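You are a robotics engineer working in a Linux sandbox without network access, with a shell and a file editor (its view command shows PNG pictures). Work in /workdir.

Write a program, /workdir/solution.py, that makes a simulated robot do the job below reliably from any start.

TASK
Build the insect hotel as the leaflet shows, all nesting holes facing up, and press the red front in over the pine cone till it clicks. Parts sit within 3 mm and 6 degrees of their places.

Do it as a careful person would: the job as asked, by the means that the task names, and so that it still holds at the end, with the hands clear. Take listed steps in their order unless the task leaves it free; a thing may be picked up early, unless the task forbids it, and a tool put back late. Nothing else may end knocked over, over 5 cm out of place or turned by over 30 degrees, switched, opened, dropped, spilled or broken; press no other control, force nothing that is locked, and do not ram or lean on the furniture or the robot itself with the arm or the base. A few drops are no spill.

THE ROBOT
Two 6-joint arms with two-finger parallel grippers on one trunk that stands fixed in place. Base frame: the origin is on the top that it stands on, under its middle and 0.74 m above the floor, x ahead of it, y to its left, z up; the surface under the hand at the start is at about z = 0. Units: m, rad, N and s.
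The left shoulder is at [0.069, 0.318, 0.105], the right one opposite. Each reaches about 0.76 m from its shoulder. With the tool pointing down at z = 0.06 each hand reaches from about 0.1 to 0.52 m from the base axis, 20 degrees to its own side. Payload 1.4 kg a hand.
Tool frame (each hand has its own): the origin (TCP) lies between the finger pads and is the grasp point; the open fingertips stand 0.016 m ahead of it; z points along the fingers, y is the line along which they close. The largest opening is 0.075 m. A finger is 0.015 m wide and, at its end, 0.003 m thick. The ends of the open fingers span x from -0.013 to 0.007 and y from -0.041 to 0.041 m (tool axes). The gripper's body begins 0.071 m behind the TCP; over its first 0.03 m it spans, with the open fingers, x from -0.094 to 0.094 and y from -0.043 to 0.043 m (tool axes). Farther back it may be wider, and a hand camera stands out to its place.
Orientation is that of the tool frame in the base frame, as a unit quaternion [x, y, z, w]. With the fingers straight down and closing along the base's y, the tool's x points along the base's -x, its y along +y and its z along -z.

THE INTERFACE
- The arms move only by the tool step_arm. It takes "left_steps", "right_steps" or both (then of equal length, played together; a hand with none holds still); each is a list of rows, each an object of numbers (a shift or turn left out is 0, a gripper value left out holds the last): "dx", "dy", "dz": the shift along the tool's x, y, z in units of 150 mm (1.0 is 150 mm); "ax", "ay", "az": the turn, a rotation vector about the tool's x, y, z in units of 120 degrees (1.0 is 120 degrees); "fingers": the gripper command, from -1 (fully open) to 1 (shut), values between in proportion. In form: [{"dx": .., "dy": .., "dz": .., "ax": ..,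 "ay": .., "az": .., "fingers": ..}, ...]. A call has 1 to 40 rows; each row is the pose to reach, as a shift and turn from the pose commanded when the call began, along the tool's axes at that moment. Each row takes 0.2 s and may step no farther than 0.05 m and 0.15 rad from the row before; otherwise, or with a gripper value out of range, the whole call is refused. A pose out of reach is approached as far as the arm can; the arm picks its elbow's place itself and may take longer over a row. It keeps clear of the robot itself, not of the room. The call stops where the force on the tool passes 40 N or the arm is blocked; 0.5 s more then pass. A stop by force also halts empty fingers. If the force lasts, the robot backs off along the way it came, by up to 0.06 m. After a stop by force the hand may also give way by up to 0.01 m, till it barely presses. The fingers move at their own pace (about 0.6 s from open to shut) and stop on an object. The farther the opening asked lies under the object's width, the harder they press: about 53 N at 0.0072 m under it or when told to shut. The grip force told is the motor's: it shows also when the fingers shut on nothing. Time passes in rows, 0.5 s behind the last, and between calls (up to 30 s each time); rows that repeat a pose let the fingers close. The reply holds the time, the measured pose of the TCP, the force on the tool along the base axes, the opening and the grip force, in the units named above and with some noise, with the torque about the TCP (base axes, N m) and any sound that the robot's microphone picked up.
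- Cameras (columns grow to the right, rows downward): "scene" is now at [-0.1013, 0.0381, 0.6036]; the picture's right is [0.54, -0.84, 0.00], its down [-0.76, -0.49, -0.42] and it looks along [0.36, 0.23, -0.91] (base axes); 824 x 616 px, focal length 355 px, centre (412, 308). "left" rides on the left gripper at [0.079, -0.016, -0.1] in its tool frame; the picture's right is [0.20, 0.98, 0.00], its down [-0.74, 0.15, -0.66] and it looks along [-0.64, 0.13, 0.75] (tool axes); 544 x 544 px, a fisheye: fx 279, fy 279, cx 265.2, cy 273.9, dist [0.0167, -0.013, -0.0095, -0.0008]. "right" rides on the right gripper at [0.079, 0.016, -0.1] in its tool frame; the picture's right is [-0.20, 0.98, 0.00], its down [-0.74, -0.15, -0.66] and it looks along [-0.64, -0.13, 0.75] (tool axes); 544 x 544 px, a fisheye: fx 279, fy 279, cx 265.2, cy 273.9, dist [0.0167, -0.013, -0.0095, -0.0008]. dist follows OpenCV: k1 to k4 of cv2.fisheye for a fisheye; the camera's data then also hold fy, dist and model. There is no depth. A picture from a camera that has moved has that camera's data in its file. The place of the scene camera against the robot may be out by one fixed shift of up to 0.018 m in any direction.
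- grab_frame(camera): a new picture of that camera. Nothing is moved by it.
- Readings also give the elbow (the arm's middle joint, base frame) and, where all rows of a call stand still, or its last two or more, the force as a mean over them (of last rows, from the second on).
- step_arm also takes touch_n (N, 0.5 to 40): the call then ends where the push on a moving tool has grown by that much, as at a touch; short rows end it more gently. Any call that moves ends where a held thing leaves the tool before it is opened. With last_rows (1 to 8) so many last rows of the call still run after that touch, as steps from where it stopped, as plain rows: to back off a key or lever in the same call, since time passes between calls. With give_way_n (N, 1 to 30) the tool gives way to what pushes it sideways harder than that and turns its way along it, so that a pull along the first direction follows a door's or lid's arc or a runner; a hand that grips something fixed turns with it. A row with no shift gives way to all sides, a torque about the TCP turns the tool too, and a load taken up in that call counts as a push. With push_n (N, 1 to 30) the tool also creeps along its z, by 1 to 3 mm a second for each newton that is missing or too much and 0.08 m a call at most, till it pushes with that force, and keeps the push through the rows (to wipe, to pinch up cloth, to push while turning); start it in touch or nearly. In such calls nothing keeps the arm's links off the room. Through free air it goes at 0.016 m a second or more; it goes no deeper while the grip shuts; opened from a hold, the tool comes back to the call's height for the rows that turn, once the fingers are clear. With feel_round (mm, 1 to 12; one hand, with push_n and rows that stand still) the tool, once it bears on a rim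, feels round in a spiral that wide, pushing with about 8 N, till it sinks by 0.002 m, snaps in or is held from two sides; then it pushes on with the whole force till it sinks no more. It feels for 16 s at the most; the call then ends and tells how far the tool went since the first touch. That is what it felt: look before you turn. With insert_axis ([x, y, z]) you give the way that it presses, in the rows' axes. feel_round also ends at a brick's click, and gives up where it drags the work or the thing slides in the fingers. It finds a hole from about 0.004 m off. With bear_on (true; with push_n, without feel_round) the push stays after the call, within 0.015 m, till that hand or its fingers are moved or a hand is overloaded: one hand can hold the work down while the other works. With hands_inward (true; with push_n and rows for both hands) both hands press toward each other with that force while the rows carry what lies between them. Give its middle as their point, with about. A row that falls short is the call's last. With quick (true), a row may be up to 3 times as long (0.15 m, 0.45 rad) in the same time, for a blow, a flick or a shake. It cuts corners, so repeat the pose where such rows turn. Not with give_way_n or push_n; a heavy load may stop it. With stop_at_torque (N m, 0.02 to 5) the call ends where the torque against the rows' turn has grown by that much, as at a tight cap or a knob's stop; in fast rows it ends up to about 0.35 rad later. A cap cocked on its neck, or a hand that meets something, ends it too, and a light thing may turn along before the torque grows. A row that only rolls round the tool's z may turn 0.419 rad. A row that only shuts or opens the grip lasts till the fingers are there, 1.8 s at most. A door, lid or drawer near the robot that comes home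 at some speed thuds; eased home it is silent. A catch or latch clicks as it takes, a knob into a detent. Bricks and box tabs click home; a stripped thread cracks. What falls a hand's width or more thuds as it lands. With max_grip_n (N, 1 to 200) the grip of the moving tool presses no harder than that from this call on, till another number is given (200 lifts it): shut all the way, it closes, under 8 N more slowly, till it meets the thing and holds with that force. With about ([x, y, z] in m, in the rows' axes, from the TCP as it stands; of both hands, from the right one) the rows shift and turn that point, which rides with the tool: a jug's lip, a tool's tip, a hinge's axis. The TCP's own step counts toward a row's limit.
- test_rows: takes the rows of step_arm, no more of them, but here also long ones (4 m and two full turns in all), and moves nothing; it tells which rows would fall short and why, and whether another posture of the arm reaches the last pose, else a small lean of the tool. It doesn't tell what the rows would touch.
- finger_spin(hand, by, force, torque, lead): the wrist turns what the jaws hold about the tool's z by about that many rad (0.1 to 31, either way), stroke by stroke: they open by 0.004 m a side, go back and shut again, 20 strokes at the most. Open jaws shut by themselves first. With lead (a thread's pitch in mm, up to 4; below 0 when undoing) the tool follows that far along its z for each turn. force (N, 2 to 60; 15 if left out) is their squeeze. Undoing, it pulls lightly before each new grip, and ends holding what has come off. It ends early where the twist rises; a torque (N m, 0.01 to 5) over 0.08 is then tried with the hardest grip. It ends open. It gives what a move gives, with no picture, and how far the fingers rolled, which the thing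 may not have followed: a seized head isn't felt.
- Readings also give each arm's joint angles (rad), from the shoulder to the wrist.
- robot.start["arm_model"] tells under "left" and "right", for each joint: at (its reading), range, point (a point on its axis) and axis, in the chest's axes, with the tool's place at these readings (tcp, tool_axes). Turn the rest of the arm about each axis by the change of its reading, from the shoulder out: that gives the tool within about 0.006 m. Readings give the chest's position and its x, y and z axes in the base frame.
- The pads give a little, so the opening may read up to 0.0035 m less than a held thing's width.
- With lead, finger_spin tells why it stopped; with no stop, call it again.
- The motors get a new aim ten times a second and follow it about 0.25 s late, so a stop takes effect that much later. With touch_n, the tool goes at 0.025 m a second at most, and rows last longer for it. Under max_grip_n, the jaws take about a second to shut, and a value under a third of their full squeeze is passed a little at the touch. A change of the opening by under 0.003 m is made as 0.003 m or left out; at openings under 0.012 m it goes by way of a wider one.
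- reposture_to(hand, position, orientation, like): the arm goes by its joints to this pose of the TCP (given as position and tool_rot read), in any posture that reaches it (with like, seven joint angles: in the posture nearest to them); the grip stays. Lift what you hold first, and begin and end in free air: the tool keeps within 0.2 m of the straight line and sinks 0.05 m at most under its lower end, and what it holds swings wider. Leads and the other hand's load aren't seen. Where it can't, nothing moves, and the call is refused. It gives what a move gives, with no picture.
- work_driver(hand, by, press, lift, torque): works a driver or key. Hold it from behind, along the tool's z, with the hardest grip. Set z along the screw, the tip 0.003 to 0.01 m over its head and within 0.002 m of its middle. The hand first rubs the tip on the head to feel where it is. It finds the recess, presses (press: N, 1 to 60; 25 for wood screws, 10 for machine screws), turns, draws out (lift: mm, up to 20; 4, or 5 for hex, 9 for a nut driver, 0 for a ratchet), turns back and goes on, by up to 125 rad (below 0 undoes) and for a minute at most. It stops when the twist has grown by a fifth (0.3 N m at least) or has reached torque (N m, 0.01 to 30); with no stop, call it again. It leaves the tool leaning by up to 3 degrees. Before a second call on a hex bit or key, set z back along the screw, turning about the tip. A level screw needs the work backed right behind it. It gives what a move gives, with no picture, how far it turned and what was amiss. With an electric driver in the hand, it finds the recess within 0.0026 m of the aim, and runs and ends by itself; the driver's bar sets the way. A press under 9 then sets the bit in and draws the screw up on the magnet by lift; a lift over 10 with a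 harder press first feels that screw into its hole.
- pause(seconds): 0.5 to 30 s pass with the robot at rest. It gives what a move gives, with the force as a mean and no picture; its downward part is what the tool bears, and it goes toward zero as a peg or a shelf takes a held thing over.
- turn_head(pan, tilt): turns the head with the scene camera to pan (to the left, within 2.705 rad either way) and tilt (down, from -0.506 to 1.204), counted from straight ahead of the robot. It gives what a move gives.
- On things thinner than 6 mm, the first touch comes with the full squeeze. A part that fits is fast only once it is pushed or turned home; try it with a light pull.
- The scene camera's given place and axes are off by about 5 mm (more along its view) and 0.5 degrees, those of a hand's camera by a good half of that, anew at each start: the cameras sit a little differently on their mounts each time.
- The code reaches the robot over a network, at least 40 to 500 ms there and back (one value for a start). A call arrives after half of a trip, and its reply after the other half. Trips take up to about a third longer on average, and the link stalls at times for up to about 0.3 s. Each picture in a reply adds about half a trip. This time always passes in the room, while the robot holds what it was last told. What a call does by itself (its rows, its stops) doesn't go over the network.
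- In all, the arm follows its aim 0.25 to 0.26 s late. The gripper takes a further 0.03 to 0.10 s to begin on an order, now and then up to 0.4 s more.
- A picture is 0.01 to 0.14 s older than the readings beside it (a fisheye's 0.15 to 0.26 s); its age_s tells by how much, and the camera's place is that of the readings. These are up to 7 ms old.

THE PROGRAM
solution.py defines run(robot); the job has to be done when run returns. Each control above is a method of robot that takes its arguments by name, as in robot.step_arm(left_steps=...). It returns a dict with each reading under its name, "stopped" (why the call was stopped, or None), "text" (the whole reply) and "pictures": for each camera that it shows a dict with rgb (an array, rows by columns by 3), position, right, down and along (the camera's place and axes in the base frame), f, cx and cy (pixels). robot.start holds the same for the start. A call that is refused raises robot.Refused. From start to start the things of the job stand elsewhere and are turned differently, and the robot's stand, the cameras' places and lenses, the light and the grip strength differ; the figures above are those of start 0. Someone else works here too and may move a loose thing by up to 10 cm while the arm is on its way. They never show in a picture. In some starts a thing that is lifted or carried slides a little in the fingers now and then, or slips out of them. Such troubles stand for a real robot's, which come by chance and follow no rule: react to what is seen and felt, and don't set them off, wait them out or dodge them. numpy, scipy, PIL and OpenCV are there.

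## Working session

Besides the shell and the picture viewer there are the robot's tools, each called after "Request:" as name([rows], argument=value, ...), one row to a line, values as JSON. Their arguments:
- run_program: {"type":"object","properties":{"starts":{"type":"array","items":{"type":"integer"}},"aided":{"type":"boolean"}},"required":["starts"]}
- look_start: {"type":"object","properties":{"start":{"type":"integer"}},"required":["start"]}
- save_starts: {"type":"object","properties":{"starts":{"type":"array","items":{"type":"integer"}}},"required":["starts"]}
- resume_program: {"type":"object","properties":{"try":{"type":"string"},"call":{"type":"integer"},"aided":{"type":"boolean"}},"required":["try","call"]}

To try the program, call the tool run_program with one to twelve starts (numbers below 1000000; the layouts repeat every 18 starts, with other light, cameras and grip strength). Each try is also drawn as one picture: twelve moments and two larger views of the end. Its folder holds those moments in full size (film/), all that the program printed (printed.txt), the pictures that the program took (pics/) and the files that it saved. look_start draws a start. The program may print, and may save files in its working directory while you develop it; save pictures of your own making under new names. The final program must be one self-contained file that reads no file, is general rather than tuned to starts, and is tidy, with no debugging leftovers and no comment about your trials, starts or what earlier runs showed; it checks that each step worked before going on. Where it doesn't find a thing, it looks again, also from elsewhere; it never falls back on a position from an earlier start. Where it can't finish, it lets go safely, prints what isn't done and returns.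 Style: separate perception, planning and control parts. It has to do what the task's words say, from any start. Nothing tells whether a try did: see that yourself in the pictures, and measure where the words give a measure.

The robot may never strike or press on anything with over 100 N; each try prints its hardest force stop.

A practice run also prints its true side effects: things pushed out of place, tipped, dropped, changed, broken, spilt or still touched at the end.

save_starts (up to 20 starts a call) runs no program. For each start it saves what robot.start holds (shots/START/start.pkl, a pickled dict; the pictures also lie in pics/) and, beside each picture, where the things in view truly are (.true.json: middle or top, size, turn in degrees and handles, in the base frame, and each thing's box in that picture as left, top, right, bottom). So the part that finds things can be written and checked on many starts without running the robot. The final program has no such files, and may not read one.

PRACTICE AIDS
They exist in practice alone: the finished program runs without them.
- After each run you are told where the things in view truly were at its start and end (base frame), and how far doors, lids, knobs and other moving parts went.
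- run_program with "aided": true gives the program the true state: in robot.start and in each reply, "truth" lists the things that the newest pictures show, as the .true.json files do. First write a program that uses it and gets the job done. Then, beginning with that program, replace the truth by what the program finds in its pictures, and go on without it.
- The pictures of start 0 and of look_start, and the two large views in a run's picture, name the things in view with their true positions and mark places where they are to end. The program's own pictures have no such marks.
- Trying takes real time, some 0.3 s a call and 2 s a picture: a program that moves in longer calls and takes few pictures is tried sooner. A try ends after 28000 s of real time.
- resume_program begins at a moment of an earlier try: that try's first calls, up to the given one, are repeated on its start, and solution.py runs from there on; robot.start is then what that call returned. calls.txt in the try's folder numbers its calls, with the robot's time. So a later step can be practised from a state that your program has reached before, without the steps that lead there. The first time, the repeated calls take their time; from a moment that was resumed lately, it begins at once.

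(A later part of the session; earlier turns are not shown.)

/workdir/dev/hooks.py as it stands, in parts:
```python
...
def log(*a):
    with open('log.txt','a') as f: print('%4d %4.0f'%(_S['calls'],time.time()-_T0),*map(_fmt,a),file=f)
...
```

```bash
cd /workdir; cat > dev/bs.sh <<'E'
#!/bin/bash
grep -a "TOPPLED\|DRAG\|FORCED\|MISHAP\|!\|thing roof\|LEG\|GIVEN\|SEATED\|shut" runs/$1/log.txt | awk '/TOPPLED/{f=1} f' | sed -E 's/^ *([0-9]+) +[0-9]+ /\1 /; s/ grasp <[^>]*>//; s/lean[-0-9.,]*//g; s/\.[0-9]//g; s/roof board/B/; s/ +/ /g; s/^([0-9]+ shut [0-9]+ [0-9]+).*/\1/' | cut -c1-150
E
for s in 311 312; do echo "== $s"; bash dev/bs.sh 045_start$s | head -90; done
```

```text
== 311
83 TOPPLED <278 -289 51 yaw-60 >
94 thing B <240 -310 23 yaw-60 LYING> False
108 LEG drilled block right <169 -212 24 yaw-9 LYING> to <263 -139 36 yaw-30 LYING>
120 FORCED drag True
132 DRAG from <240 -310 23 yaw-60 LYING> to <280 -187 23 yaw-99 LYING> believed <280 -186 21 yaw-99 LYING>
142 thing B <241 -298 23 yaw-68 LYING> False
154 LEG drilled block right <169 -212 24 yaw-9 LYING> to <398 -94 36 yaw-150 LYING>
166 FORCED drag True
178 DRAG from <241 -298 23 yaw-68 LYING> to <271 -194 23 yaw-81 LYING> believed <273 -195 19 yaw-82 LYING>
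188 thing B <245 -286 23 yaw108 LYING> False
200 LEG drilled block right <169 -212 24 yaw-9 LYING> to <338 -439 24 yaw-120 LYING>
206 shut 24 24
228 LEG nesting brick right <247 -444 24 yaw-61 LYING> to <443 -439 24 yaw180 LYING>
234 MISHAP the fingers don't get down to the nesting brick
246 LEG B right <245 -286 23 yaw108 LYING> to <293 -190 23 yaw84 LYING>
260 DRAG from <245 -286 23 yaw108 LYING> to <293 -190 23 yaw84 LYING> believed <296 -191 20 yaw83 LYING>
270 thing B <248 -275 24 yaw-78 LYING> False
282 LEG B right <248 -275 24 yaw-78 LYING> to <276 -196 23 yaw-86 LYING>
296 DRAG from <248 -275 24 yaw-78 LYING> to <276 -196 23 yaw-86 LYING> believed <278 -195 17 yaw-87 LYING>
306 thing B <247 -268 23 yaw96 LYING> False
318 LEG B right <247 -268 23 yaw96 LYING> to <279 -188 23 yaw94 LYING>
331 DRAG from <247 -268 23 yaw96 LYING> to <279 -188 23 yaw94 LYING> believed <282 -189 19 yaw94 LYING>
341 thing B <250 -261 23 yaw95 LYING> False
353 LEG B right <250 -261 23 yaw95 LYING> to <287 -172 23 yaw80 LYING>
367 DRAG from <250 -261 23 yaw95 LYING> to <287 -172 23 yaw80 LYING> believed <289 -171 21 yaw80 LYING>
377 thing B <253 -254 23 yaw-87 LYING> False
389 LEG long divider right <403 -209 37 yaw-0 > to <353 -109 38 yaw0 >
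395 shut 9 9
416 LEG B right <253 -254 23 yaw-87 LYING> to <282 -195 23 yaw-86 LYING>
428 DRAG from <253 -254 23 yaw-87 LYING> to <282 -195 23 yaw-86 LYING> believed <282 -194 19 yaw-86 LYING>
438 thing B <256 -248 23 yaw91 LYING> False
450 LEG B right <256 -248 23 yaw91 LYING> to <291 -227 23 yaw85 LYING>
463 DRAG from <256 -248 23 yaw91 LYING> to <291 -227 23 yaw85 LYING> believed <290 -228 23 yaw84 LYING>
472 thing B <264 -242 23 yaw-92 LYING> False
486 LEG B right <264 -242 23 yaw-92 LYING> to <287 -192 23 yaw-84 LYING>
499 DRAG from <264 -242 23 yaw-92 LYING> to <287 -192 23 yaw-84 LYING> believed <289 -192 21 yaw-84 LYING>
509 thing B <266 -234 23 yaw87 LYING> False
521 LEG long divider right <353 -109 38 yaw0 > to <443 -439 26 yaw30 >
527 shut 9 9
549 LEG B right <266 -234 23 yaw87 LYING> to <305 -177 23 yaw104 LYING>
561 DRAG from <266 -234 23 yaw87 LYING> to <305 -177 23 yaw104 LYING> believed <306 -177 19 yaw105 LYING>
572 thing B <271 -231 23 yaw-91 LYING> False
584 LEG B right <271 -231 23 yaw-91 LYING> to <338 -529 39 yaw30 >
585 ! right 26 right hand out of reach, approached as far as the arm can: row 20 (row 20: the arm would meet the robot's body; short by 007 m and 022 
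585 MISHAP the right arm was stopped on its way
598 LEG B right <271 -231 23 yaw-91 LYING> to <338 -529 39 yaw30 >
599 ! right 26 right hand out of reach, approached as far as the arm can: row 20 (row 20: the arm would meet the robot's body; short by 006 m and 022 
599 MISHAP the right arm was stopped on its way
612 LEG B right <271 -231 23 yaw-91 LYING> to <338 -529 39 yaw30 >
613 ! right 26 right hand out of reach, approached as far as the arm can: row 20 (row 20: the arm would meet the robot's body; short by 006 m and 022 
613 MISHAP the right arm was stopped on its way
626 LEG B right <271 -231 23 yaw-91 LYING> to <338 -529 39 yaw30 >
627 ! right 26 right hand out of reach, approached as far as the arm can: row 20 (row 20: the arm would meet the robot's body; short by 006 m and 022 
627 MISHAP the right arm was stopped on its way
640 LEG B right <271 -231 23 yaw-91 LYING> to <338 -529 39 yaw30 >
641 ! right 28 right hand out of reach, approached as far as the arm can: row 20 (row 20: the arm would meet the robot's body; short by 004 m and 005 
641 MISHAP the right arm was stopped on its way
654 LEG B right <271 -231 23 yaw-91 LYING> to <338 -529 39 yaw30 >
655 ! right 26 right hand out of reach, approached as far as the arm can: row 20 (row 20: the arm would meet the robot's body; short by 006 m and 022 
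655 MISHAP the right arm was stopped on its way
655 GIVEN UP every try with the B went wrong
== 312
77 TOPPLED <125 -618 39 yaw-90 >
86 thing B <98 -617 12 yaw89 LYING> False
98 LEG B right <98 -617 12 yaw89 LYING> to <366 -305 51 yaw-150 DOWN>
110 FORCED drag True
121 DRAG from <98 -617 12 yaw89 LYING> to <126 -608 11 yaw130 LYING> believed <124 -611 12 yaw128 LYING>
129 thing B <121 -617 11 yaw-67 LYING> False
141 LEG B right <121 -617 11 yaw-67 LYING> to <306 -349 84 yaw120 LYING>
153 FORCED drag True
167 DRAG from <121 -617 11 yaw-67 LYING> to <101 -678 11 yaw-59 LYING> believed <104 -673 11 yaw-58 LYING>
175 thing B <107 -662 11 yaw-63 LYING> False
187 LEG B right <107 -662 11 yaw-63 LYING> to <306 -349 84 yaw120 LYING>
195 shut 10 8
204 MISHAP a pose is out of reach
210 LEG B right <309 -345 86 yaw-143 LYING> to <95 -528 39 yaw0 >
218 shut 8 8
222 ! right 21 stopped: stopped in row 16 (right hand): the held thing left the tool; the commanded pose is now the measured one heard: thud
222 MISHAP the right arm was stopped on its way
232 thing B <24 -570 5 yaw-6 LYING> True
232 LEG B right <24 -570 5 yaw-6 LYING> to <410 -485 84 yaw-90 LYING>
238 shut 51 51
248 LEG B right <410 -485 84 yaw-90 LYING> to <321 -319 51 yaw180 >
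254 shut 8 8
264 LEG B right <321 -319 51 yaw180 > to None
267 MISHAP a part isn't where it was
277 thing B <325 -318 51 yaw-179 > False
291 LEG B right <325 -318 51 yaw-179 > to <413 -110 51 yaw150 >
294 MISHAP a part isn't where it was
304 thing B <326 -319 51 yaw-179 > False
318 LEG B right <326 -319 51 yaw-179 > to <413 -110 51 yaw150 >
321 MISHAP a part isn't where it was
331 thing B <326 -318 51 yaw-179 > False
345 LEG B right <326 -318 51 yaw-179 > to <413 -110 51 yaw150 >
348 MISHAP a part isn't where it was
358 thing B <326 -318 52 yaw-179 > False
372 LEG B right <326 -318 52 yaw-179 > to <413 -110 51 yaw150 >
375 MISHAP a part isn't where it was
385 thing B <326 -318 52 yaw-179 > False
399 LEG B right <326 -318 52 yaw-179 > to <413 -110 51 yaw150 >
402 MISHAP a part isn't where it was
412 thing B <327 -318 51 yaw-179 > False
426 LEG B right <327 -318 51 yaw-179 > to <413 -110 51 yaw150 >
429 MISHAP a part isn't where it was
439 thing B <326 -318 52 yaw-179 > False
453 LEG B right <327 -319 50 yaw-179 > to None
456 MISHAP a part isn't where it was
466 thing B <326 -318 52 yaw-179 > False
480 LEG B right <326 -318 52 yaw-179 > to <413 -110 51 yaw150 >
483 MISHAP a part isn't where it was
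493 thing B <327 -318 51 yaw-179 > False
507 LEG B right <327 -318 51 yaw-179 > to <413 -110 51 yaw150 >
510 MISHAP a part isn't where it was
520 thing B <326 -318 51 yaw-179 > False
534 LEG B right <326 -321 51 yaw-179 > to None
537 MISHAP a part isn't where it was
547 thing B <326 -318 52 yaw-179 > False
561 LEG B right <326 -318 52 yaw-179 > to <413 -110 51 yaw150 >
564 MISHAP a part isn't where it was
574 thing B <326 -318 51 yaw-179 > False
588 LEG B right <326 -318 51 yaw-179 > to <413 -110 51 yaw150 >
591 MISHAP a part isn't where it was
601 thing B <326 -318 52 yaw-179 > False
615 LEG B right <326 -318 52 yaw-179 > to <413 -110 51 yaw150 >
618 MISHAP a part isn't where it was
618 GIVEN UP every try with the B went wrong
```

```bash
cd /workdir; ls; ls runs | tail -30; wc -l src/*.py; cat dev/build.sh; cat dev/bs.sh
```

```text
bak
dev
pics
runs
shots
solution.py
src
start0
view
043_start159
043_start160
043_start161
043_start163
043_start164
043_start165
043_start166
043_start167
043_start168
043_start169
044_start300
044_start301
044_start302
044_start303
044_start304
044_start305
044_start306
044_start307
044_start308
044_start309
045_start310
045_start311
045_start312
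045_start313
045_start314
045_start315
045_start316
045_start317
045_start318
045_start319
   277 src/a_geometry.py
   293 src/b_kit.py
   233 src/c1_view.py
    79 src/c2_calibration.py
   161 src/c3_scene.py
   256 src/c4_finder.py
   177 src/d1_room.py
   291 src/d2_planner.py
   155 src/e_control.py
   346 src/f1_workshop.py
   437 src/f2_builder.py
  2705 total
#!/bin/bash
# build.sh [final]
cd /workdir
if [ "$1" = final ]; then cat src/*.py | grep -v '# dev$' > solution.py; else cat src/*.py dev/hooks.py $1 > solution.py; fi
python -c "compile(open('solution.py').read(),'solution.py','exec')"
#!/bin/bash
grep -a "TOPPLED\|DRAG\|FORCED\|MISHAP\|!\|thing roof\|LEG\|GIVEN\|SEATED\|shut" runs/$1/log.txt | awk '/TOPPLED/{f=1} f' | sed -E 's/^ *([0-9]+) +[0-9]+ /\1 /; s/ grasp <[^>]*>//; s/lean[-0-9.,]*//g; s/\.[0-9]//g; s/roof board/B/; s/ +/ /g; s/^([0-9]+ shut [0-9]+ [0-9]+).*/\1/' | cut -c1-150
```

```bash
cd /workdir; bash dev/build.sh final; cat src/d2_planner.py
```

```text
def way_up(tools):
    """The direction nearest to straight up in which open fingers come off what lies between them."""
    closing = tools[..., :3, 1]
    return unit([0, 0, 1] - closing * closing[..., 2:])


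def hovering(tools, corners):
    """The tool poses, drawn back along their way up till the fingertips are clear of a part with these corners."""
    up = way_up(tools)[..., None, :]
    height = np.sum(corners * up, axis=-1).max(axis=-1) - np.sum(apply(tools, FINGERTIPS) * up, axis=-1).min(axis=-1)
    drawn = tools.copy()
    drawn[..., :3, 3] += up[..., 0, :] * (height[..., None] + 12 * MM)
    return drawn


SCOOPS = np.array([np.eye(4)] + [shift(0, 12 * MM * side, 10 * MM) @ turn(0, -25 * DEG * side)
                                 @ shift(0, -40 * MM * side, -16 * MM) for side in SIDES])


def lower_finger(tools):
    """The side (1 or -1) of the finger that is right under the other one, or 0."""
    return -(tools[..., 2, 1] / 0.9).astype(int)


def scooping(tools):
    """The tool poses for grasps that may be level, at the edge of a board that lies on its key.

    There the hand slants and opens fully, so that its lower finger goes under the edge and tips the board up.
    """
    return tools @ SCOOPS[lower_finger(tools)]


def drawn_back(tools):
    """Where scooping tools start to slide along the ground."""
    drawn = tools.copy()
    drawn[..., :2, 3] -= 16 * MM * tools[..., :2, 2]
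    return drawn


def flanking(point, normal):
    """Tool poses with the tips of the shut fingers at this point and a flank of them leaning along the level normal."""
    leaning = make_pose(point) @ turn(2, np.arctan2(normal[1], normal[0])) @ turn(1, 10 * DEG)
    return np.array([leaning @ turn(2, side * np.pi / 2) @ turn(1, np.pi + pitch * DEG)
                     @ shift(*-FINGERTIPS.mean(axis=0)) for side in SIDES for pitch in range(-40, 50, 10)])


def axes_by_height(pose):
    """The six ways along a part's own axes, from the one that points down in this pose to the one that points up."""
    axes = np.vstack([np.eye(3), -np.eye(3)])
    return axes[np.argsort(axes @ pose[2, :3])]


def resting_on(thing, opening):
    """The grasps that set both tips of the opened fingers on the top of a flat part."""
    shape, (_, *level_axes, up) = thing.kind.shape, axes_by_height(thing.pose)
    top = up * np.max(shape.corners @ up)
    return np.array([make_pose(top, np.column_stack([np.cross(up, closing), closing, -up]))
                     @ turn(1, pitch * DEG) @ shift(*-FINGERTIPS[int(pitch > 0)])
                     for closing in level_axes for pitch in range(-35, 45, 10)
                     if shape.distance(top + np.outer(SIDES, closing) * opening / 2).max() < 2 * MM])


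def sliding(start, moves, bulges):
    """For each move (a shift and a turn) a row of poses from the start on, which bulges sideways by so much."""
    shares = np.linspace(0, 1, 13)[:, None]
    changes = moves[:, None] * shares + bulges[:, None] * np.sin(np.pi * shares)
    return nudged(start, changes.reshape(-1, 6)).reshape(-1, len(shares), 4, 4)


class Leg:
    """One carry: the arm takes the thing with `grasp` (the tool in the thing's axes), opened to `opening`.

    It brings it to the pose `station` on the table, or else into its seat; either turned by `symmetry`.
    """

    def __init__(self, thing, arm, grasp, width, opening, station, symmetry):
        self.thing, self.arm, self.grasp, self.width = thing, arm, grasp, width
        self.is_scoop = lower_finger(thing.pose @ grasp) != 0
        self.opening = FULL_OPENING if self.is_scoop else opening
        self.station, self.symmetry = station, symmetry


class Slide:
    """A leg in which the fingers only touch the thing. They move it through the poses `way`, in its present axes."""

    is_scoop = False

    def __init__(self, thing, arm, grasp, opening, poses):
        self.thing, self.arm, self.grasp, self.opening = thing, arm, grasp, opening
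        self.way = inverse(thing.pose) @ poses


class Planner:
    """Chooses part, arm and grasp, by way of stations on the table where no one grasp does it all.

    Its cost tables have the axes arm, pose, symmetry and grasp.
    """

    CLEARANCES, RELEASE, ELBOW_ROOM, REGRASP = (18 * MM, 8 * MM), 6 * MM, 0.16, 2.5
    DRAG_OPENING = 54 * MM

    def __init__(self, scene, arms, obstacles, kind):
        self.scene, self.arms, self.obstacles, self.kind = scene, arms, obstacles, kind

    def _costs(self, arm, poses, tools, openings, obstacles, seat=None):
        """What it costs the arm to hold the part in each pose with that tool pose, and to open the fingers there."""
        way = [tools, hovering(tools, apply(poses, self.kind.shape.corners))]
        if seat:
            way += [self.scene.hotel @ step @ inverse(poses[0]) @ tools for step in (seat.above, seat.way[-1])]
        postures = np.array([arm.model.angles(step, 2) for step in way])
        margin, ease = arm.kinematics.margin(postures).min(axis=0), leeway(arm, postures).min(axis=0)
        frames = arm.model.frames(np.nan_to_num(postures[0]))
        drop = np.maximum(-headroom(frames, openings, obstacles), 0)
        if seat and seat.hand is not None:
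            drop = np.where(gap(tools, self.scene.hotel @ seat.hand)[1] < 3 * DEG, 0.0, 1.0)
        crowding = np.clip((-headroom(frames, openings, obstacles, True) - drop) / (10 * MM), 0, 1)
        costs = np.maximum(1 - ease / 0.25, 0) ** 2 + np.maximum(0.04 - ease, 0) / 0.025 + 6 * (ease < 0)
        costs += drop / (15 * MM if seat else 0.6 * MM) + 0.5 * crowding
        costs += 1 + tools[:, 2, 2] + 3 * np.abs(tools[:, 2, 1])
        if seat and self.kind is FRONT:
            costs += np.linalg.norm(frames[:, 3:5, :2, 3] - tools[:, None, :2, 3], axis=2).sum(axis=1) / 0.1
        if seat and self.kind in (BOARD, BLOCK):
            costs += 1.5 * self.REGRASP * (tools[:, 2, 2] > -np.cos(36 * DEG))
        for setback in arm.setbacks:
            distance = np.linalg.norm(tools[:, :2, 3] - setback[:2, 3], axis=1)
            costs += 3 * np.exp(-(distance / 0.025) ** 2 - (gap(tools, setback)[1] / 0.35) ** 2)
        return np.where((margin > 0.04) & (ease > -0.12) & (drop <= (seat.drop if seat else 3 * MM)), costs, np.inf)

    def _table(self, poses, clearance, without=None, seat=None):
        """The costs of all grasps of the part in these poses, with the fingers opened by so much."""
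        kind = self.kind
        tools = poses[:, None, None] @ (kind.symmetries[:, None] @ kind.grasps)
        costs = np.full((len(self.arms), *tools.shape[:3]), np.inf)
        scoops = (lower_finger(tools) != 0) & kind.at_thin_edge & (without is not None)
        tools[scoops] = scooping(tools[scoops])
        for arm, table in zip(self.arms, costs):
            chosen = np.argwhere((tools[..., 2, 2] < -0.3)
                                 & (scoops | (np.abs(tools[..., 2, 1]) < (0.75 if without else 0.55))))
            chosen = chosen[arm.kinematics.margin(arm.kinematics.angles(tools[tuple(chosen.T)])) > -0.03]
            obstacles = self.obstacles(arm, without)
            for first in range(0, len(chosen), 1000):
                index = pose, _, grasp = tuple(chosen[first:first + 1000].T)
                openings = np.where(scoops[index], FULL_OPENING,
                                    np.minimum(kind.widths[grasp] + clearance, FULL_OPENING))
                table[index] = self._costs(arm, poses[pose], tools[index], openings, obstacles, seat)
            index = np.nonzero(scoops & np.isfinite(table))
            if len(index[0]):
                at_start = self._costs(arm, poses[index[0]], drawn_back(tools[index]), FULL_OPENING, obstacles)
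                table[index] = np.maximum(table[index], at_start)
        return costs

    def _stations(self, without=None):
        """Poses in which the part can be put down on free and even ground."""
        kind, obstacles = self.kind, Obstacles(self.scene.bodies(without))
        places = apply(self.scene.jig, grid(*WORK_AREA, 0.015))
        places[:, 2] = self.scene.ground(places)
        reach = np.min([np.linalg.norm(places[:, :2] - arm.kinematics.base[:2], axis=1) for arm in self.arms], axis=0)
        places = places[(reach > 0.17) & (reach < 0.42) & (places[:, 2] < (MAT_TOP + 1) * MM)]
        stations = []
        for rest in kind.rests:
            turns = len(kind.symmetries) if rest is UPRIGHT else 1
            for yaw in np.arange(0, 360 / turns, 30) * DEG:
                pose = shift(z=-apply(rest, kind.shape.corners)[:, 2].min()) @ turn(2, yaw) @ rest
                footprint = places[:, None] + apply(pose, kind.inside) * 1.15
                free = places[(obstacles.height(footprint, 3).max(axis=1) < places[:, 2] + 2 * MM)
                              & (np.abs(self.scene.off_the_mat(footprint)).min(axis=1) > 10 * MM)
                              & (np.ptp(self.scene.ground(footprint), axis=1) == 0)]
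                if len(free):
                    middle = np.linalg.norm(free - [0.2, 0, 0], axis=1).argmin()
                    stations += [make_pose(place) @ pose
                                 for place in free[spread_out(free, middle, 40 if turns > 2 else 14)]]
        return np.reshape(stations, (-1, 4, 4))

    def _risk(self, poses):
        """The cost of being far from the table's middle or near the trunk, where a part may fall out of reach."""
        remoteness = np.linalg.norm(poses[:, :3, 3] - apply(self.scene.jig, [0.04, 0, 0]), axis=1)
        return remoteness / 0.2 + 2 * np.clip((0.27 - poses[:, 0, 3]) / 0.1, 0, 1)

    def _best_leg(self, things, targets, stations):
        """The cheapest leg and its cost, given the cost table of the places to go to: the seat, then the stations."""
        best, least = None, np.inf
        onward = targets.min(axis=(1, 2))[:, None, None] + self.kind.grasp_costs
        for thing, (narrow, clearance) in itertools.product(things, enumerate(self.CLEARANCES)):
            costs = self._table(thing.pose[None], clearance, thing) + onward + 0.7 * narrow + thing.troubles
            if costs.min() < least:
                least = costs.min()
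                arm, _, symmetry, grasp = np.unravel_index(costs.argmin(), costs.shape)
                target, turned = np.unravel_index(targets[arm, ..., grasp].argmin(), targets.shape[1:3])
                symmetry, width = self.kind.symmetries[symmetry], self.kind.widths[grasp]
                opening, station = min(width + clearance, FULL_OPENING), stations[target - 1] if target else None
                best = Leg(thing, self.arms[arm], symmetry @ self.kind.grasps[grasp], width, opening, station,
                           self.kind.symmetries[turned] @ inverse(symmetry))
        return best, least

    def toward(self, seat, things):
        """The first leg of the best way to get one of these things into the seat, or None."""
        only = things[0] if len(things) == 1 else None
        targets = into_seat = self._table((self.scene.hotel @ seat.pose)[None], self.RELEASE, only, seat)
        leg, cost = self._best_leg(things, into_seat, None)
        if cost > self.REGRASP + 1:
            stations = self._stations()
            at_stations = self._table(stations, self.CLEARANCES[0]) + 0.15 * self._risk(stations)[:, None, None]
            for _ in range(4):
                onward = at_stations + targets.min(axis=(1, 2))[:, None, None] + self.kind.grasp_costs
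                targets = np.hstack([into_seat, at_stations + onward.min(axis=(0, 2, 3))[:, None, None] + self.REGRASP])
            leg, cost = self._best_leg(things, targets, stations)
        log("plan", self.kind.name, cost, into_seat.min(axis=(1, 2, 3)))  # dev
        return leg

    def aside(self, thing, place):
        """A leg that only takes this part well away from a place, or None."""
        stations = self._stations()
        stations = stations[np.linalg.norm(stations[:, :3, 3] - place, axis=1) > self.ELBOW_ROOM]
        costs = self._table(np.array([thing.pose, *stations]), self.CLEARANCES[0])
        costs[:, 0] = np.inf
        costs[:, 1:] += (self.REGRASP * (1 - stations[:, 2, 2]) + self._risk(stations) / 2)[:, None, None]
        return self._best_leg([thing], costs, stations)[0]

    def _slide_ways(self, thing):
        """Rows of poses through which the flat part can be slid onto even ground, and their lengths."""
        obstacles, points = Obstacles(self.scene.bodies(thing)), surface_points(self.kind.shape.solids, 12 * MM)
        up, random = axes_by_height(thing.pose)[-1], np.random.default_rng()
        lying = nudged(thing.pose, [0, 0, 0, *np.cross(thing.pose[:3, :3] @ up, [0, 0, 1])])
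        lying[2, 3] -= apply(lying, points)[:, 2].min()
        moves = np.clip(random.normal(0, (0.06, 0.09, 0, 0, 0, 1.0), (12000, 6)), -2, 2)
        places = apply(inverse(self.scene.jig), thing.position + moves[:, :3])[:, :2]
        moves = moves[np.all(places == np.clip(places, *WORK_AREA.T), axis=1)]
        goals = nudged(lying, moves)
        ground = self.scene.ground(apply(goals, points[::3]))
        goals[:, 2, 3] += ground.max(axis=1)
        free = np.nonzero((np.ptp(ground, axis=1) == 0) & (obstacles.headroom(apply(goals, points), 0) > -4 * MM))[0]
        free = np.resize(free, min(4 * len(free), 1500))
        goals, moves, bulges = goals[free], moves[free], random.normal(0, (0.02, 0.02, 0, 0, 0, 0), (len(free), 6))
        ways = sliding(thing.pose, moves, bulges)[:, 1:]
        free = np.nonzero(obstacles.headroom(apply(ways, points), 0).min(axis=1) > -4 * MM)[0][:300]
        lengths = np.linalg.norm(moves * [1, 1, 0, 0, 0, 0.07], axis=1) + np.linalg.norm(bulges, axis=1)
        return sliding(thing.pose, difference(goals, thing.pose)[free], bulges[free]), lengths[free]

    def drag(self, thing):
        """For a flat part that no hand can take, a slide to where one can, or None."""
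        grasps, (ways, lengths) = resting_on(thing, self.DRAG_OPENING), self._slide_ways(thing)
        if not len(grasps) or not len(ways):
            return None

        def grasping(doubt):
            return self._table(nudged(ways[:, -1], doubt), self.CLEARANCES[0], thing).min(axis=(0, 2, 3))

        likely = np.isfinite(grasping(np.zeros(6)))
        ways, lengths, best, least = ways[likely], lengths[likely], None, np.inf
        doubts = [(0.01 * x, 0.01 * y, 0, 0, 0, 0.12 * x * y) for x in SIDES for y in SIDES]
        onward = np.minimum([grasping(doubt) for doubt in doubts], 16).mean(axis=0) + 10 * lengths
        for arm in self.arms:
            obstacles = self.obstacles(arm, thing)
            for index in np.argsort(onward):
                if onward[index] > least:
                    break
                costs = np.max([self._costs(arm, pose[None], pose @ grasps, self.DRAG_OPENING, obstacles)
                                for pose in ways[index, ::3]], axis=0) + onward[index]
                if costs.min() < least:
                    best, least = Slide(thing, arm, grasps[costs.argmin()], self.DRAG_OPENING, ways[index]), costs.min()
        return best

    def nudge(self, thing, place):
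        """A slide in which the shut fingers push the cone in its pocket as near to this place as they can, or None."""
        wanted, best = (place - thing.position) * [1, 1, 0], None
        normals = turn(2, np.arange(-50, 60, 10) * DEG)[:, :3, :3] @ unit(wanted)
        least = 0.85 * np.linalg.norm(wanted)
        for arm in self.arms:
            obstacles = self.obstacles(arm, thing)
            for normal, (height, radius) in itertools.product(normals, CONE_FLANKS):
                move = normal * (wanted @ normal)
                steps = -1.5 * MM * normal, move, move - 1.5 * MM * normal
                tools = flanking(thing.position - radius * normal + [0, 0, height], normal)
                costs = np.max([self._costs(arm, thing.pose[None], shift(*step) @ tools, 0.0, obstacles)
                                for step in (0.5 * MM * normal, move)], axis=0)
                miss = np.linalg.norm(wanted - move) + 0.15 * MM * costs.min() + 0.2 * (height - CONE_FLANKS[0, 0])
                if miss < least:
                    least, grasp = miss, inverse(thing.pose) @ tools[costs.argmin()]
                    best = Slide(thing, arm, grasp, 0.0, np.array([shift(*step) for step in steps]) @ thing.pose)
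        return best

    def refuge(self, arm):
        """A station at which the arm can put down what it holds, or None."""
        poses = (self._stations(arm.held)[:, None] @ self.kind.symmetries).reshape(-1, 4, 4)
        poses = poses[(poses @ inverse(arm.grip))[:, 2, 2] < -0.3]
        opening = min(arm.opening + self.CLEARANCES[0], FULL_OPENING)
        costs = self._costs(arm, poses, poses @ inverse(arm.grip), opening, self.obstacles(arm, arm.held))
        costs += self._risk(poses)
        return poses[costs.argmin()] if np.isfinite(costs).any() else None
```

```bash
cd /workdir; cat src/f2_builder.py
```

```text
class Builder:
    """Takes the parts and puts them into the hotel."""

    def __init__(self, shop, lookout):
        self.shop, self.lookout, self.scene = shop, lookout, shop.scene
        self.goal, self.regrips = None, 0

    def build(self):
        """Fills the seats in their order, trying anew after each mishap."""
        legs = collections.Counter()
        while self.scene.empty_seats():
            seat = self.scene.empty_seats()[0]
            legs[seat] += 1
            if legs[seat] > 18:
                raise Mishap(f"every try with the {seat.kind.name} went wrong")
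            leg = self.plan(seat)
            try:
                if isinstance(leg, Slide):
                    self.drag(leg)
                elif leg.station is None:
                    self.pick(leg)
                    self.insert(leg, seat)
                else:
                    self.pick(leg)
                    self.put_down(leg.arm, leg.station @ leg.symmetry)
            except Mishap as mishap:
                log("MISHAP", mishap)  # dev
                self.recover(leg.arm)
                if isinstance(mishap, Jam):
                    self.check_neighbours(seat)

    def plan(self, seat):
        """The next leg toward filling the seat. Where there is none, it looks for the parts anew."""
        kind = seat.kind
        for _ in range(3):
            with contextlib.suppress(Mishap):
                if self.lookout.last_seen or not self.scene.loose(kind):
                    self.lookout.survey()
                leg = self.scene.loose(kind) and self.next_leg(seat)
                if leg:
                    log("LEG", leg.thing.kind.name, leg.arm.hand, leg.thing.pose, "grasp", leg.thing.pose @ leg.grasp, "to", leg.thing.pose @ leg.way[-1] if isinstance(leg, Slide) else leg.station)  # dev
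                    return leg
            log("MISHAP no plan for", kind.name)  # dev
            for thing in self.scene.loose(kind):
                self.lookout.forget(thing)
        raise Mishap(f"no {kind.name} is to be found within reach")

    def next_leg(self, seat):
        strays = [thing for thing in self.scene.loose() if self.scene.is_at_the_hotel(thing)]
        for stray in strays:
            is_in_the_way = stray.kind is not seat.kind and stray.troubles < 6
            leg = is_in_the_way and self.planner(stray.kind).aside(stray, stray.position)
            if leg:
                return leg
        things = [stray for stray in strays if stray.kind is seat.kind][:1] or self.scene.loose(seat.kind)
        leg = self.planner(seat.kind).toward(seat, things)
        unclear = [thing for thing in ([leg.thing] if leg else things) if not thing.ends_known]
        if unclear and self.lookout.find_ends(unclear[0]):
            return self.next_leg(seat)
        if unclear:
            leg = self.planner(seat.kind).aside(unclear[0], unclear[0].position)
        if seat.kind is CONE and things[0].pose[2, 2] < 0.9 and (not leg or leg.station is None):
            leg = self.set_cone_aside(things[0])
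        leg = leg or self.make_room(things)
        if not leg and np.ptp(things[0].corners[:, 2]) < 45 * MM and not seat.kind.round:
            leg = self.planner(seat.kind).drag(things[0])
        return leg

    def planner(self, kind):
        return Planner(self.scene, self.shop.arms, self.shop.obstacles, kind)

    def set_cone_aside(self, thing):
        """A leg that takes the lying cone to a station, or None. If need be, it is taken as the ball it nearly is."""
        leg = self.planner(CONE).aside(thing, self.scene.hotel[:3, 3])
        if not leg:
            thing.pose, thing.ends_known = shift(*thing.position), False
            leg = self.planner(CONE).aside(thing, self.scene.hotel[:3, 3])
        return leg

    def make_room(self, things):
        """A leg that takes away the nearest neighbour of things that the hands can't get at, or None."""
        pairs = [(np.linalg.norm(other.position - thing.position), thing, other)
                 for thing, other in itertools.product(things, self.scene.loose()) if other is not thing]
        for distance, thing, other in sorted(pairs, key=lambda pair: pair[0]):
            leg = distance < Planner.ELBOW_ROOM and self.planner(other.kind).aside(other, thing.position)
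            if leg:
                return leg
        return None

    def reachable(self, arm, tool, rises):
        """The first of the poses so much higher than this one that the arm reaches."""
        for rise in rises:
            if arm.kinematics.margin(arm.model.angles(shift(z=rise) @ tool)) > 0.01:
                return shift(z=rise) @ tool
        raise Mishap("a pose is out of reach")

    def go_to(self, arm, tool, rises, opening=None):
        self.goal = tool
        self.shop.travel(arm, arm.model.angles(self.reachable(arm, tool, rises)), opening)

    def approach(self, leg):
        """Measures the part from above and brings the fingers to it. Returns their pose there, and that above."""
        arm, thing = leg.arm, leg.thing
        thing.troubles += 1
        self.go_to(arm, hovering(scooping(thing.pose @ leg.grasp), thing.corners), (0.02, 0.01, 0), leg.opening)
        self.lookout.look_closely(arm, thing)
        tool = scooping(thing.pose @ leg.grasp)
        hover = hovering(tool, thing.corners)
        arm.glide([hover], 6 * MM)
        arm.settle(hover, PINCH[:3, 3], 1.5 * MM)
        arm.glide(shift(z=-5 * MM) @ [drawn_back(tool), tool] if leg.is_scoop else [tool], 5 * MM)
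        log("at grasp", difference(arm.tool, tool)[:3] * 1e3, true_state(thing))  # dev
        if gap(arm.tool, tool)[0] > 9 * MM:
            arm.glide([hover], 6 * MM)
            raise Mishap(f"the fingers don't get down to the {thing.kind.name}")
        return tool, hover

    def drag(self, slide):
        """Slides the part along under the fingertips while it follows. Then it has to be found anew."""
        arm, thing = slide.arm, slide.thing
        self.approach(slide)
        for tools in np.array_split(thing.pose @ slide.way @ slide.grasp, 4):
            arm.glide(shift(z=-7 * MM) @ tools, 4 * MM)
            log("  dragged", difference(arm.tool, tools[-1]) * 1e3, arm.reply[arm.hand + "_wrist_force"])  # dev
            if gap(arm.tool, tools[-1])[0] > 30 * MM:
                break
        else:
            arm.settle(tools[-1], FINGERTIPS.mean(axis=0), 5 * MM)
        thing.pose = arm.tool @ inverse(slide.grasp)
        self.lookout.forget(thing)
        arm.relax()
        arm.glide([self.reachable(arm, arm.tool, (0.04, 0.03, 0.02, 0.01))], 6 * MM)

    def pick(self, leg):
        self.take(leg, *self.approach(leg))

    def take(self, leg, tool, hover):
        """Shuts the fingers, which are about at the pose `tool`, on the part and lifts it."""
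        arm, thing = leg.arm, leg.thing
        arm.shut(thing.kind.squeeze * (2 if leg.is_scoop else 1))
        log("shut", arm.opening * 1e3, leg.width * 1e3, difference(arm.tool, tool) * 1e3)  # dev
        if not -5 * MM < arm.opening - leg.width < 3.5 * MM:
            feels_a_key = thing.kind is BOARD and abs(arm.opening - leg.width - 7 * MM) < 2 * MM
            arm.open(leg.opening)
            arm.glide([hover], 6 * MM)
            if feels_a_key and thing.pose[2, 2] > 0.9 and not self.scene.is_in_a_stand(thing.pose):
                thing.pose = thing.pose @ turn(1, np.pi)
            else:
                self.lookout.forget(thing)
            raise Mishap(f"the fingers didn't close on the {thing.kind.name}")
        arm.held, arm.grip = thing, inverse(arm.tool) @ tool @ inverse(leg.grasp)
        arm.grip[1, 3] = inverse(leg.grasp)[1, 3]
        origin, depth = thing.pose, self.depth_of_grip(arm)
        self.lift(arm)
        self.lookout.look_in_hand(arm, self.shop.hand_view(arm))
        if self.depth_of_grip(arm) < min(depth, 0) - 3.5 * MM and not leg.is_scoop and thing.troubles < 3:
            self.lower(arm, origin)
            self.let_go(arm)
            raise Mishap(f"the {thing.kind.name} has slid nearly out of the fingers")

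    def depth_of_grip(self, arm):
        """How far within the load the fingers pinch it."""
        return -arm.held.kind.shape.distance((inverse(arm.grip) @ PINCH)[:3, 3])

    def clearance(self, arm):
        """How far the load could sink before it touches something."""
        points = apply(arm.tool @ arm.grip, arm.held.kind.shape.points)
        return self.shop.obstacles(arm, arm.held).headroom(points, 1) + 4 * MM

    def lift(self, arm):
        """Raises the load straight up until it is clear of its neighbours."""
        rise = max(25 * MM, 12 * MM - self.clearance(arm))
        arm.glide([self.reachable(arm, arm.tool, np.linspace(rise, 0, 8))], 6 * MM)
        self.check_hold(arm)

    def check_hold(self, arm):
        if arm.has_lost_its_load():
            thing, arm.held = arm.held, None
            thing.pose = arm.tool @ arm.grip
            self.lookout.forget(thing)
            raise Mishap(f"the {thing.kind.name} slipped out of the fingers")

    def carry(self, arm, pose):
        """Brings the load to this pose or a little below."""
        self.go_to(arm, pose @ inverse(arm.grip), (0, -0.005, -0.01))
        self.check_hold(arm)

    def put_down(self, arm, pose):
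        thing = arm.held
        self.carry(arm, shift(z=25 * MM) @ pose)
        is_seen = self.lookout.look_in_hand(arm, self.shop.hand_view(arm))
        self.lower(arm, pose)
        self.let_go(arm)
        thing.troubles -= 1
        if not is_seen or thing.kind is CONE:
            self.lookout.forget(thing)

    def lower(self, arm, pose):
        """Lowers the load toward this pose until the ground holds it back, and takes the push off."""
        for height in MM * np.array([12, -4, -8, -12]):
            arm.glide([shift(z=height) @ pose @ inverse(arm.grip)])
            if height < 0 and (arm.tool @ arm.grip)[2, 3] > pose[2, 3] + height + 2.5 * MM:
                break
        arm.relax()
        self.check_hold(arm)
        log("put down", difference(arm.tool @ arm.grip, pose) * 1e3)  # dev
        arm.held.pose = pose

    def grip_anew(self, leg):
        """Stands the load on the table and moves the fingers to where they were meant to have it."""
        arm, thing = leg.arm, leg.thing
        self.regrips += 1
        station = self.planner(thing.kind).refuge(arm)
        if station is not None:
            self.carry(arm, shift(z=25 * MM) @ station)
            self.lower(arm, station)
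            thing.pose, arm.held = arm.tool @ arm.grip, None
            tool = thing.pose @ leg.grasp
            tool[2, 3] = arm.tool[2, 3]
            arm.open(arm.opening + 8 * MM)
            arm.glide([tool])
            arm.settle(tool, PINCH[:3, 3], 0.8 * MM)
            log("  anew", difference(arm.tool, tool) * 1e3, true_state(thing))  # dev
            self.take(leg, tool, hovering(tool, thing.corners))

    def let_go(self, arm, by=Planner.RELEASE):
        """Opens the fingers just a little, so that they keep the part from toppling, and draws them off."""
        hover, arm.held = hovering(arm.tool, arm.held.corners), None
        arm.open(arm.opening + 2 * MM + by)
        way = [self.reachable(arm, hover, rises) for rises in ((0, -0.005, -0.01), (0.02, 0.01, 0, -0.005, -0.01))]
        arm.glide(way, 5 * MM)

    def recover(self, arm):
        """After a mishap, notes where it happened and sets down what the hand holds."""
        with contextlib.suppress(Mishap):
            if arm.held:
                self.check_hold(arm)
            if not self.lookout.last_seen:
                arm.setbacks.append(self.goal)
        for _ in range(3):
            station = arm.held and self.planner(arm.held.kind).refuge(arm)
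            try:
                if station is not None:
                    arm.held.troubles += 1
                    self.put_down(arm, station)
            except Mishap:
                log("MISHAP in recovery", sys.exc_info()[1])  # dev
                arm.setbacks.append(self.goal)
        if arm.held:
            self.set_down_on_the_spot(arm)

    def set_down_on_the_spot(self, arm):
        with contextlib.suppress(Mishap):
            arm.glide([self.reachable(arm, arm.tool, np.linspace(-max(self.clearance(arm), 0), 0, 8))])
        arm.held.pose = arm.tool @ arm.grip
        self.lookout.forget(arm.held)
        with contextlib.suppress(Mishap):
            self.let_go(arm)

    def insert(self, leg, seat):
        arm, thing = leg.arm, leg.thing
        for _ in range(3):
            self.carry(arm, self.scene.hotel @ seat.above @ leg.symmetry)
            if not thing.kind.scaly:
                arm.shut()
            view = self.shop.hand_view(arm)
            if not self.lookout.look_in_hand(arm, view):
                raise Mishap(f"the {thing.kind.name} has shifted in the fingers")
            hotel, arm.sounds = self.lookout.look_at_hotel(view), ""
            if (self.stand_cone if thing.kind is CONE else self.lead_in)(leg, seat, hotel):
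                if thing.kind is not FRONT or self.press_home(arm):
                    break
            self.lift(arm)
        else:
            raise Jam(f"the {thing.kind.name} doesn't go in")
        thing.pose, thing.seat = self.scene.hotel @ seat.pose @ leg.symmetry, seat
        with contextlib.suppress(Mishap):
            self.let_go(arm, 2 * MM if thing.kind is CONE else Planner.RELEASE)
        if thing.kind is CONE:
            self.check_cone(thing)
        else:
            self.check_seat(thing, [self.shop.hand_view(arm)])

    def check_seat(self, thing, views):
        """Looks whether the part sits in its seat. If it sits badly and can be taken again, it counts as loose."""
        pose = self.lookout.look_into_hotel(thing, views)
        if pose is None:
            self.lookout.forget(thing)
            raise Mishap(f"the {thing.kind.name} isn't in its place")
        if not self.scene.sits_well(thing, pose) and thing.kind is not FRONT and thing.troubles < 5:
            thing.pose = pose
            if self.planner(thing.kind).toward(thing.seat, [thing]):
                thing.seat = None
                raise Mishap(f"the {thing.kind.name} sits badly")

    def check_cone(self, thing):
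        """Looks down on the cone in its pocket, and nudges it for as long as it stands off its place."""
        for nudges_left in range(5, -1, -1):
            pose = self.lookout.look_down_on_cone(thing)
            if pose is None:
                self.lookout.forget(thing)
                raise Mishap("the pine cone isn't in its place")
            thing.pose, place = pose, (self.scene.hotel @ thing.seat.pose)[:3, 3]
            is_off = pose[2, 2] > 0.9 and np.linalg.norm(thing.position - place) > 2 * MM
            slide = is_off and nudges_left and self.planner(CONE).nudge(thing, place)
            if not slide:
                return
            with contextlib.suppress(Mishap):
                self.nudge(slide)

    def nudge(self, slide):
        """Lets the shut fingers down between the cone and the wall, pushes the cone, and draws them off again."""
        arm, thing, tips, up = slide.arm, slide.thing, FINGERTIPS.mean(axis=0), shift(z=18 * MM)
        start, end, clear = thing.pose @ slide.way @ slide.grasp
        way = inverse(self.scene.hotel) @ np.array([up @ up @ end, up @ end, up @ start, start, end, clear])
        self.go_to(arm, end, (0.055, 0.045), 0.0)
        above, *way_in, end, clear = self.lookout.look_at_hotel(self.shop.hand_view(arm)) @ way
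        arm.glide([above])
        arm.settle(above, tips, MM)
        arm.glide(way_in)
        log("  beside", (apply(arm.tool, tips) - apply(way_in[-1], tips)) * 1e3, arm.reply[arm.hand + "_wrist_force"], PROBE(self, arm, thing))  # dev
        if apply(arm.tool, tips)[2] < apply(end, tips)[2] + 8 * MM:
            arm.glide([end], MM)
            arm.settle(end, tips, MM)
            log("  nudged", (apply(arm.tool, tips) - apply(end, tips)) * 1e3, arm.reply[arm.hand + "_wrist_force"], PROBE(self, arm, thing))  # dev
        arm.glide([clear, self.reachable(arm, clear, (0.055, 0.045))])

    def check_neighbours(self, seat):
        """Looks whether a part beside this seat has shifted into the way."""
        neighbours, views = [thing for thing in self.scene.things if thing.seat and thing.kind in (TUBE, BLOCK, BUNDLE)
                             and gap(thing.seat.pose, seat.pose)[0] < 42 * MM], []
        if neighbours:
            self.lookout.look_anew(neighbours[0].position, views)
        for thing in neighbours if views else ():
            with contextlib.suppress(Mishap):
                self.check_seat(thing, views)

    def lead_in(self, leg, seat, hotel):
        """Takes the load along the seat's way and down. Tells whether it went in."""
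        arm, holding = leg.arm, leg.symmetry @ inverse(leg.arm.grip)
        lead, way, home = (inverse(holding) @ seat.lead)[:3, 3], hotel @ seat.way @ holding, hotel @ seat.home @ holding
        frames = arm.model.frames(np.nan_to_num(arm.model.angles(self.scene.hotel @ seat.pose @ holding))[None])
        room = headroom(frames, arm.opening + 2 * MM + Planner.RELEASE, self.shop.obstacles(arm, arm.held))[0]
        if -room > seat.drop + 8 * MM:
            raise Mishap("the fingers have no room in the hotel")
        end = shift(z=np.clip(-room, -2 * MM, seat.drop)) @ home

        def has_reached(tool, or_under=-1.0):
            self.check_hold(arm)
            log("  reached", (apply(arm.tool, lead) - apply(hotel @ seat.pose @ holding, lead)) * 1e3, (apply(tool, lead) - apply(hotel @ seat.pose @ holding, lead)) * 1e3, difference(arm.tool, tool)[3:] * 1e3, arm.reply[arm.hand + "_wrist_force"])  # dev
            return apply(arm.tool, lead)[2] < max(max(apply(tool, lead)[2], apply(home, lead)[2]) + 4.5 * MM, or_under)

        def is_over_its_place(tolerance):
            return np.linalg.norm((apply(arm.tool, lead) - apply(hotel @ seat.pose @ holding, lead))[:2]) < tolerance

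        arm.glide(way[:1], 4 * MM)
        log("  start", (apply(arm.tool, lead) - apply(way[0], lead)) * 1e3, "room", room * 1e3)  # dev
        arm.settle(way[0], lead)
        if np.linalg.norm(apply(arm.tool, lead) - apply(way[0], lead)) > 5 * MM:
            return False
        for step in way[1:-1] if STEPWISE(seat) else []:  # dev
            arm.glide([step], 2.5 * MM)  # dev
            log("  step", (apply(arm.tool, lead) - apply(hotel @ seat.pose @ holding, lead)) * 1e3, (apply(step, lead) - apply(hotel @ seat.pose @ holding, lead)) * 1e3, difference(arm.tool, step)[3:] * 1e3)  # dev
            way = way[-2:]  # dev
        arm.glide(way[1:], 2.5 * MM)
        if not has_reached(way[-1], or_under=hotel[2, 3] + (RIM - 7) * MM):
            return False
        arm.glide([end], 4 * MM)
        falls_from = apply(home, lead)[2] + seat.drop + 8 * MM if seat.kind is TUBE else -1.0
        for _ in range(3):
            if not has_reached(end, or_under=falls_from) and is_over_its_place(9 * MM):
                self.jiggle(arm, end)
        return has_reached(end, or_under=falls_from) and is_over_its_place(5.5 * MM)

    def stand_cone(self, leg, seat, hotel):
        """Stands the cone on the floor, since no wall would guide its fall. Tells whether it got there.

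        Its ragged outline doesn't show just where the fingers have it, so it is first touched against the gable's base.
        Down in the gable the fingers have one place only: a cone that is held far from that is gripped anew.
        """
        arm, holding = leg.arm, leg.symmetry @ inverse(leg.arm.grip)
        arm.glide(hotel @ np.array([*seat.way, seat.step(-15, 0, -28)]) @ holding)
        self.check_hold(arm)
        touch = (inverse(hotel) @ arm.tool @ arm.grip)[0, 3]
        offset = shift(x=np.clip(touch - GABLE_BASE * MM - CONE_RADIUS, -6 * MM, 6 * MM))
        holding = inverse(seat.pose) @ offset @ seat.pose @ holding
        arm.grip = inverse(holding) @ leg.symmetry
        log("GAUGE", offset[0, 3] * 1e3, "pinch", (seat.pose @ holding @ PINCH)[:3, 3] * 1e3, arm.reply[arm.hand + "_wrist_force"])  # dev
        if abs((seat.pose @ holding @ PINCH)[0, 3] - ROOM_FOR_FINGERS) > (3 + 0.5 * self.regrips) * MM:
            arm.glide(hotel @ np.array([*seat.way[::-1], seat.above]) @ holding, 6 * MM)
            self.grip_anew(leg)
            return False
        way = hotel @ np.array([seat.step(0, 0, height) for height in (-28, -42, -53.5)]) @ holding
        arm.glide(way[:2])
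        arm.settle(way[1], PINCH[:3, 3], 0.8 * MM)
        arm.glide(way[2:], 2 * MM)
        log("  stood", difference(arm.tool, way[2]) * 1e3, apply(inverse(hotel) @ arm.tool, PINCH[:3, 3]) * 1e3, arm.reply[arm.hand + "_wrist_force"])  # dev
        self.check_hold(arm)
        return gap(arm.tool, way[2])[0] < 9 * MM

    def jiggle(self, arm, end):
        """Frees a load that has stuck on its way down: circles with a light push, then goes on."""
        height = arm.tool[2, 3] - end[2, 3]
        circle = [nudged(end, [7 * MM * np.cos(a), 7 * MM * np.sin(a), height - a * MM / 2, 0, 0, 0])
                  for a in range(13)]
        arm.glide(circle + [end], 4 * MM)

    def press_home(self, arm):
        """Presses the front down, harder each time, until it clicks. Tells whether it did."""
        angles, point = arm.angles, arm.grip[:3, 3]
        for force in (15, 24, 33, 40):
            if arm.has_heard_a_click():
                break
            arm.bear_down(angles, point, [(0, 0, -force)])
            log("  press", force, difference(arm.kinematics.tool(arm.angles), arm.kinematics.tool(angles)) * 1e3, arm.reply[arm.hand + "_wrist_force"])  # dev
        arm.bear_down(arm.angles, point, [(0, 0, 0)])
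        return arm.has_heard_a_click()


def run(robot):
    shop = Workshop(robot)
    try:
        views = shop.get_ready()
        lookout = Lookout(shop)
        chosen_seats(shop)  # dev
        lookout.survey(views)
        Builder(shop, lookout).build()
        for thing in lookout.misplaced_parts():
            log("MISPLACED", thing.kind.name)  # dev
            print(f"Not sure that it sits in its place: a {thing.kind.name}.")
    except (Mishap, robot.Refused) as trouble:
        log("GIVEN UP", trouble)  # dev
        seats = shop.scene.empty_seats() if shop.scene else SEATS
        print(f"Stopped: {trouble}. Not put in: {', '.join(seat.kind.name for seat in seats) or 'nothing'}.")
    shop.stand_back()
```

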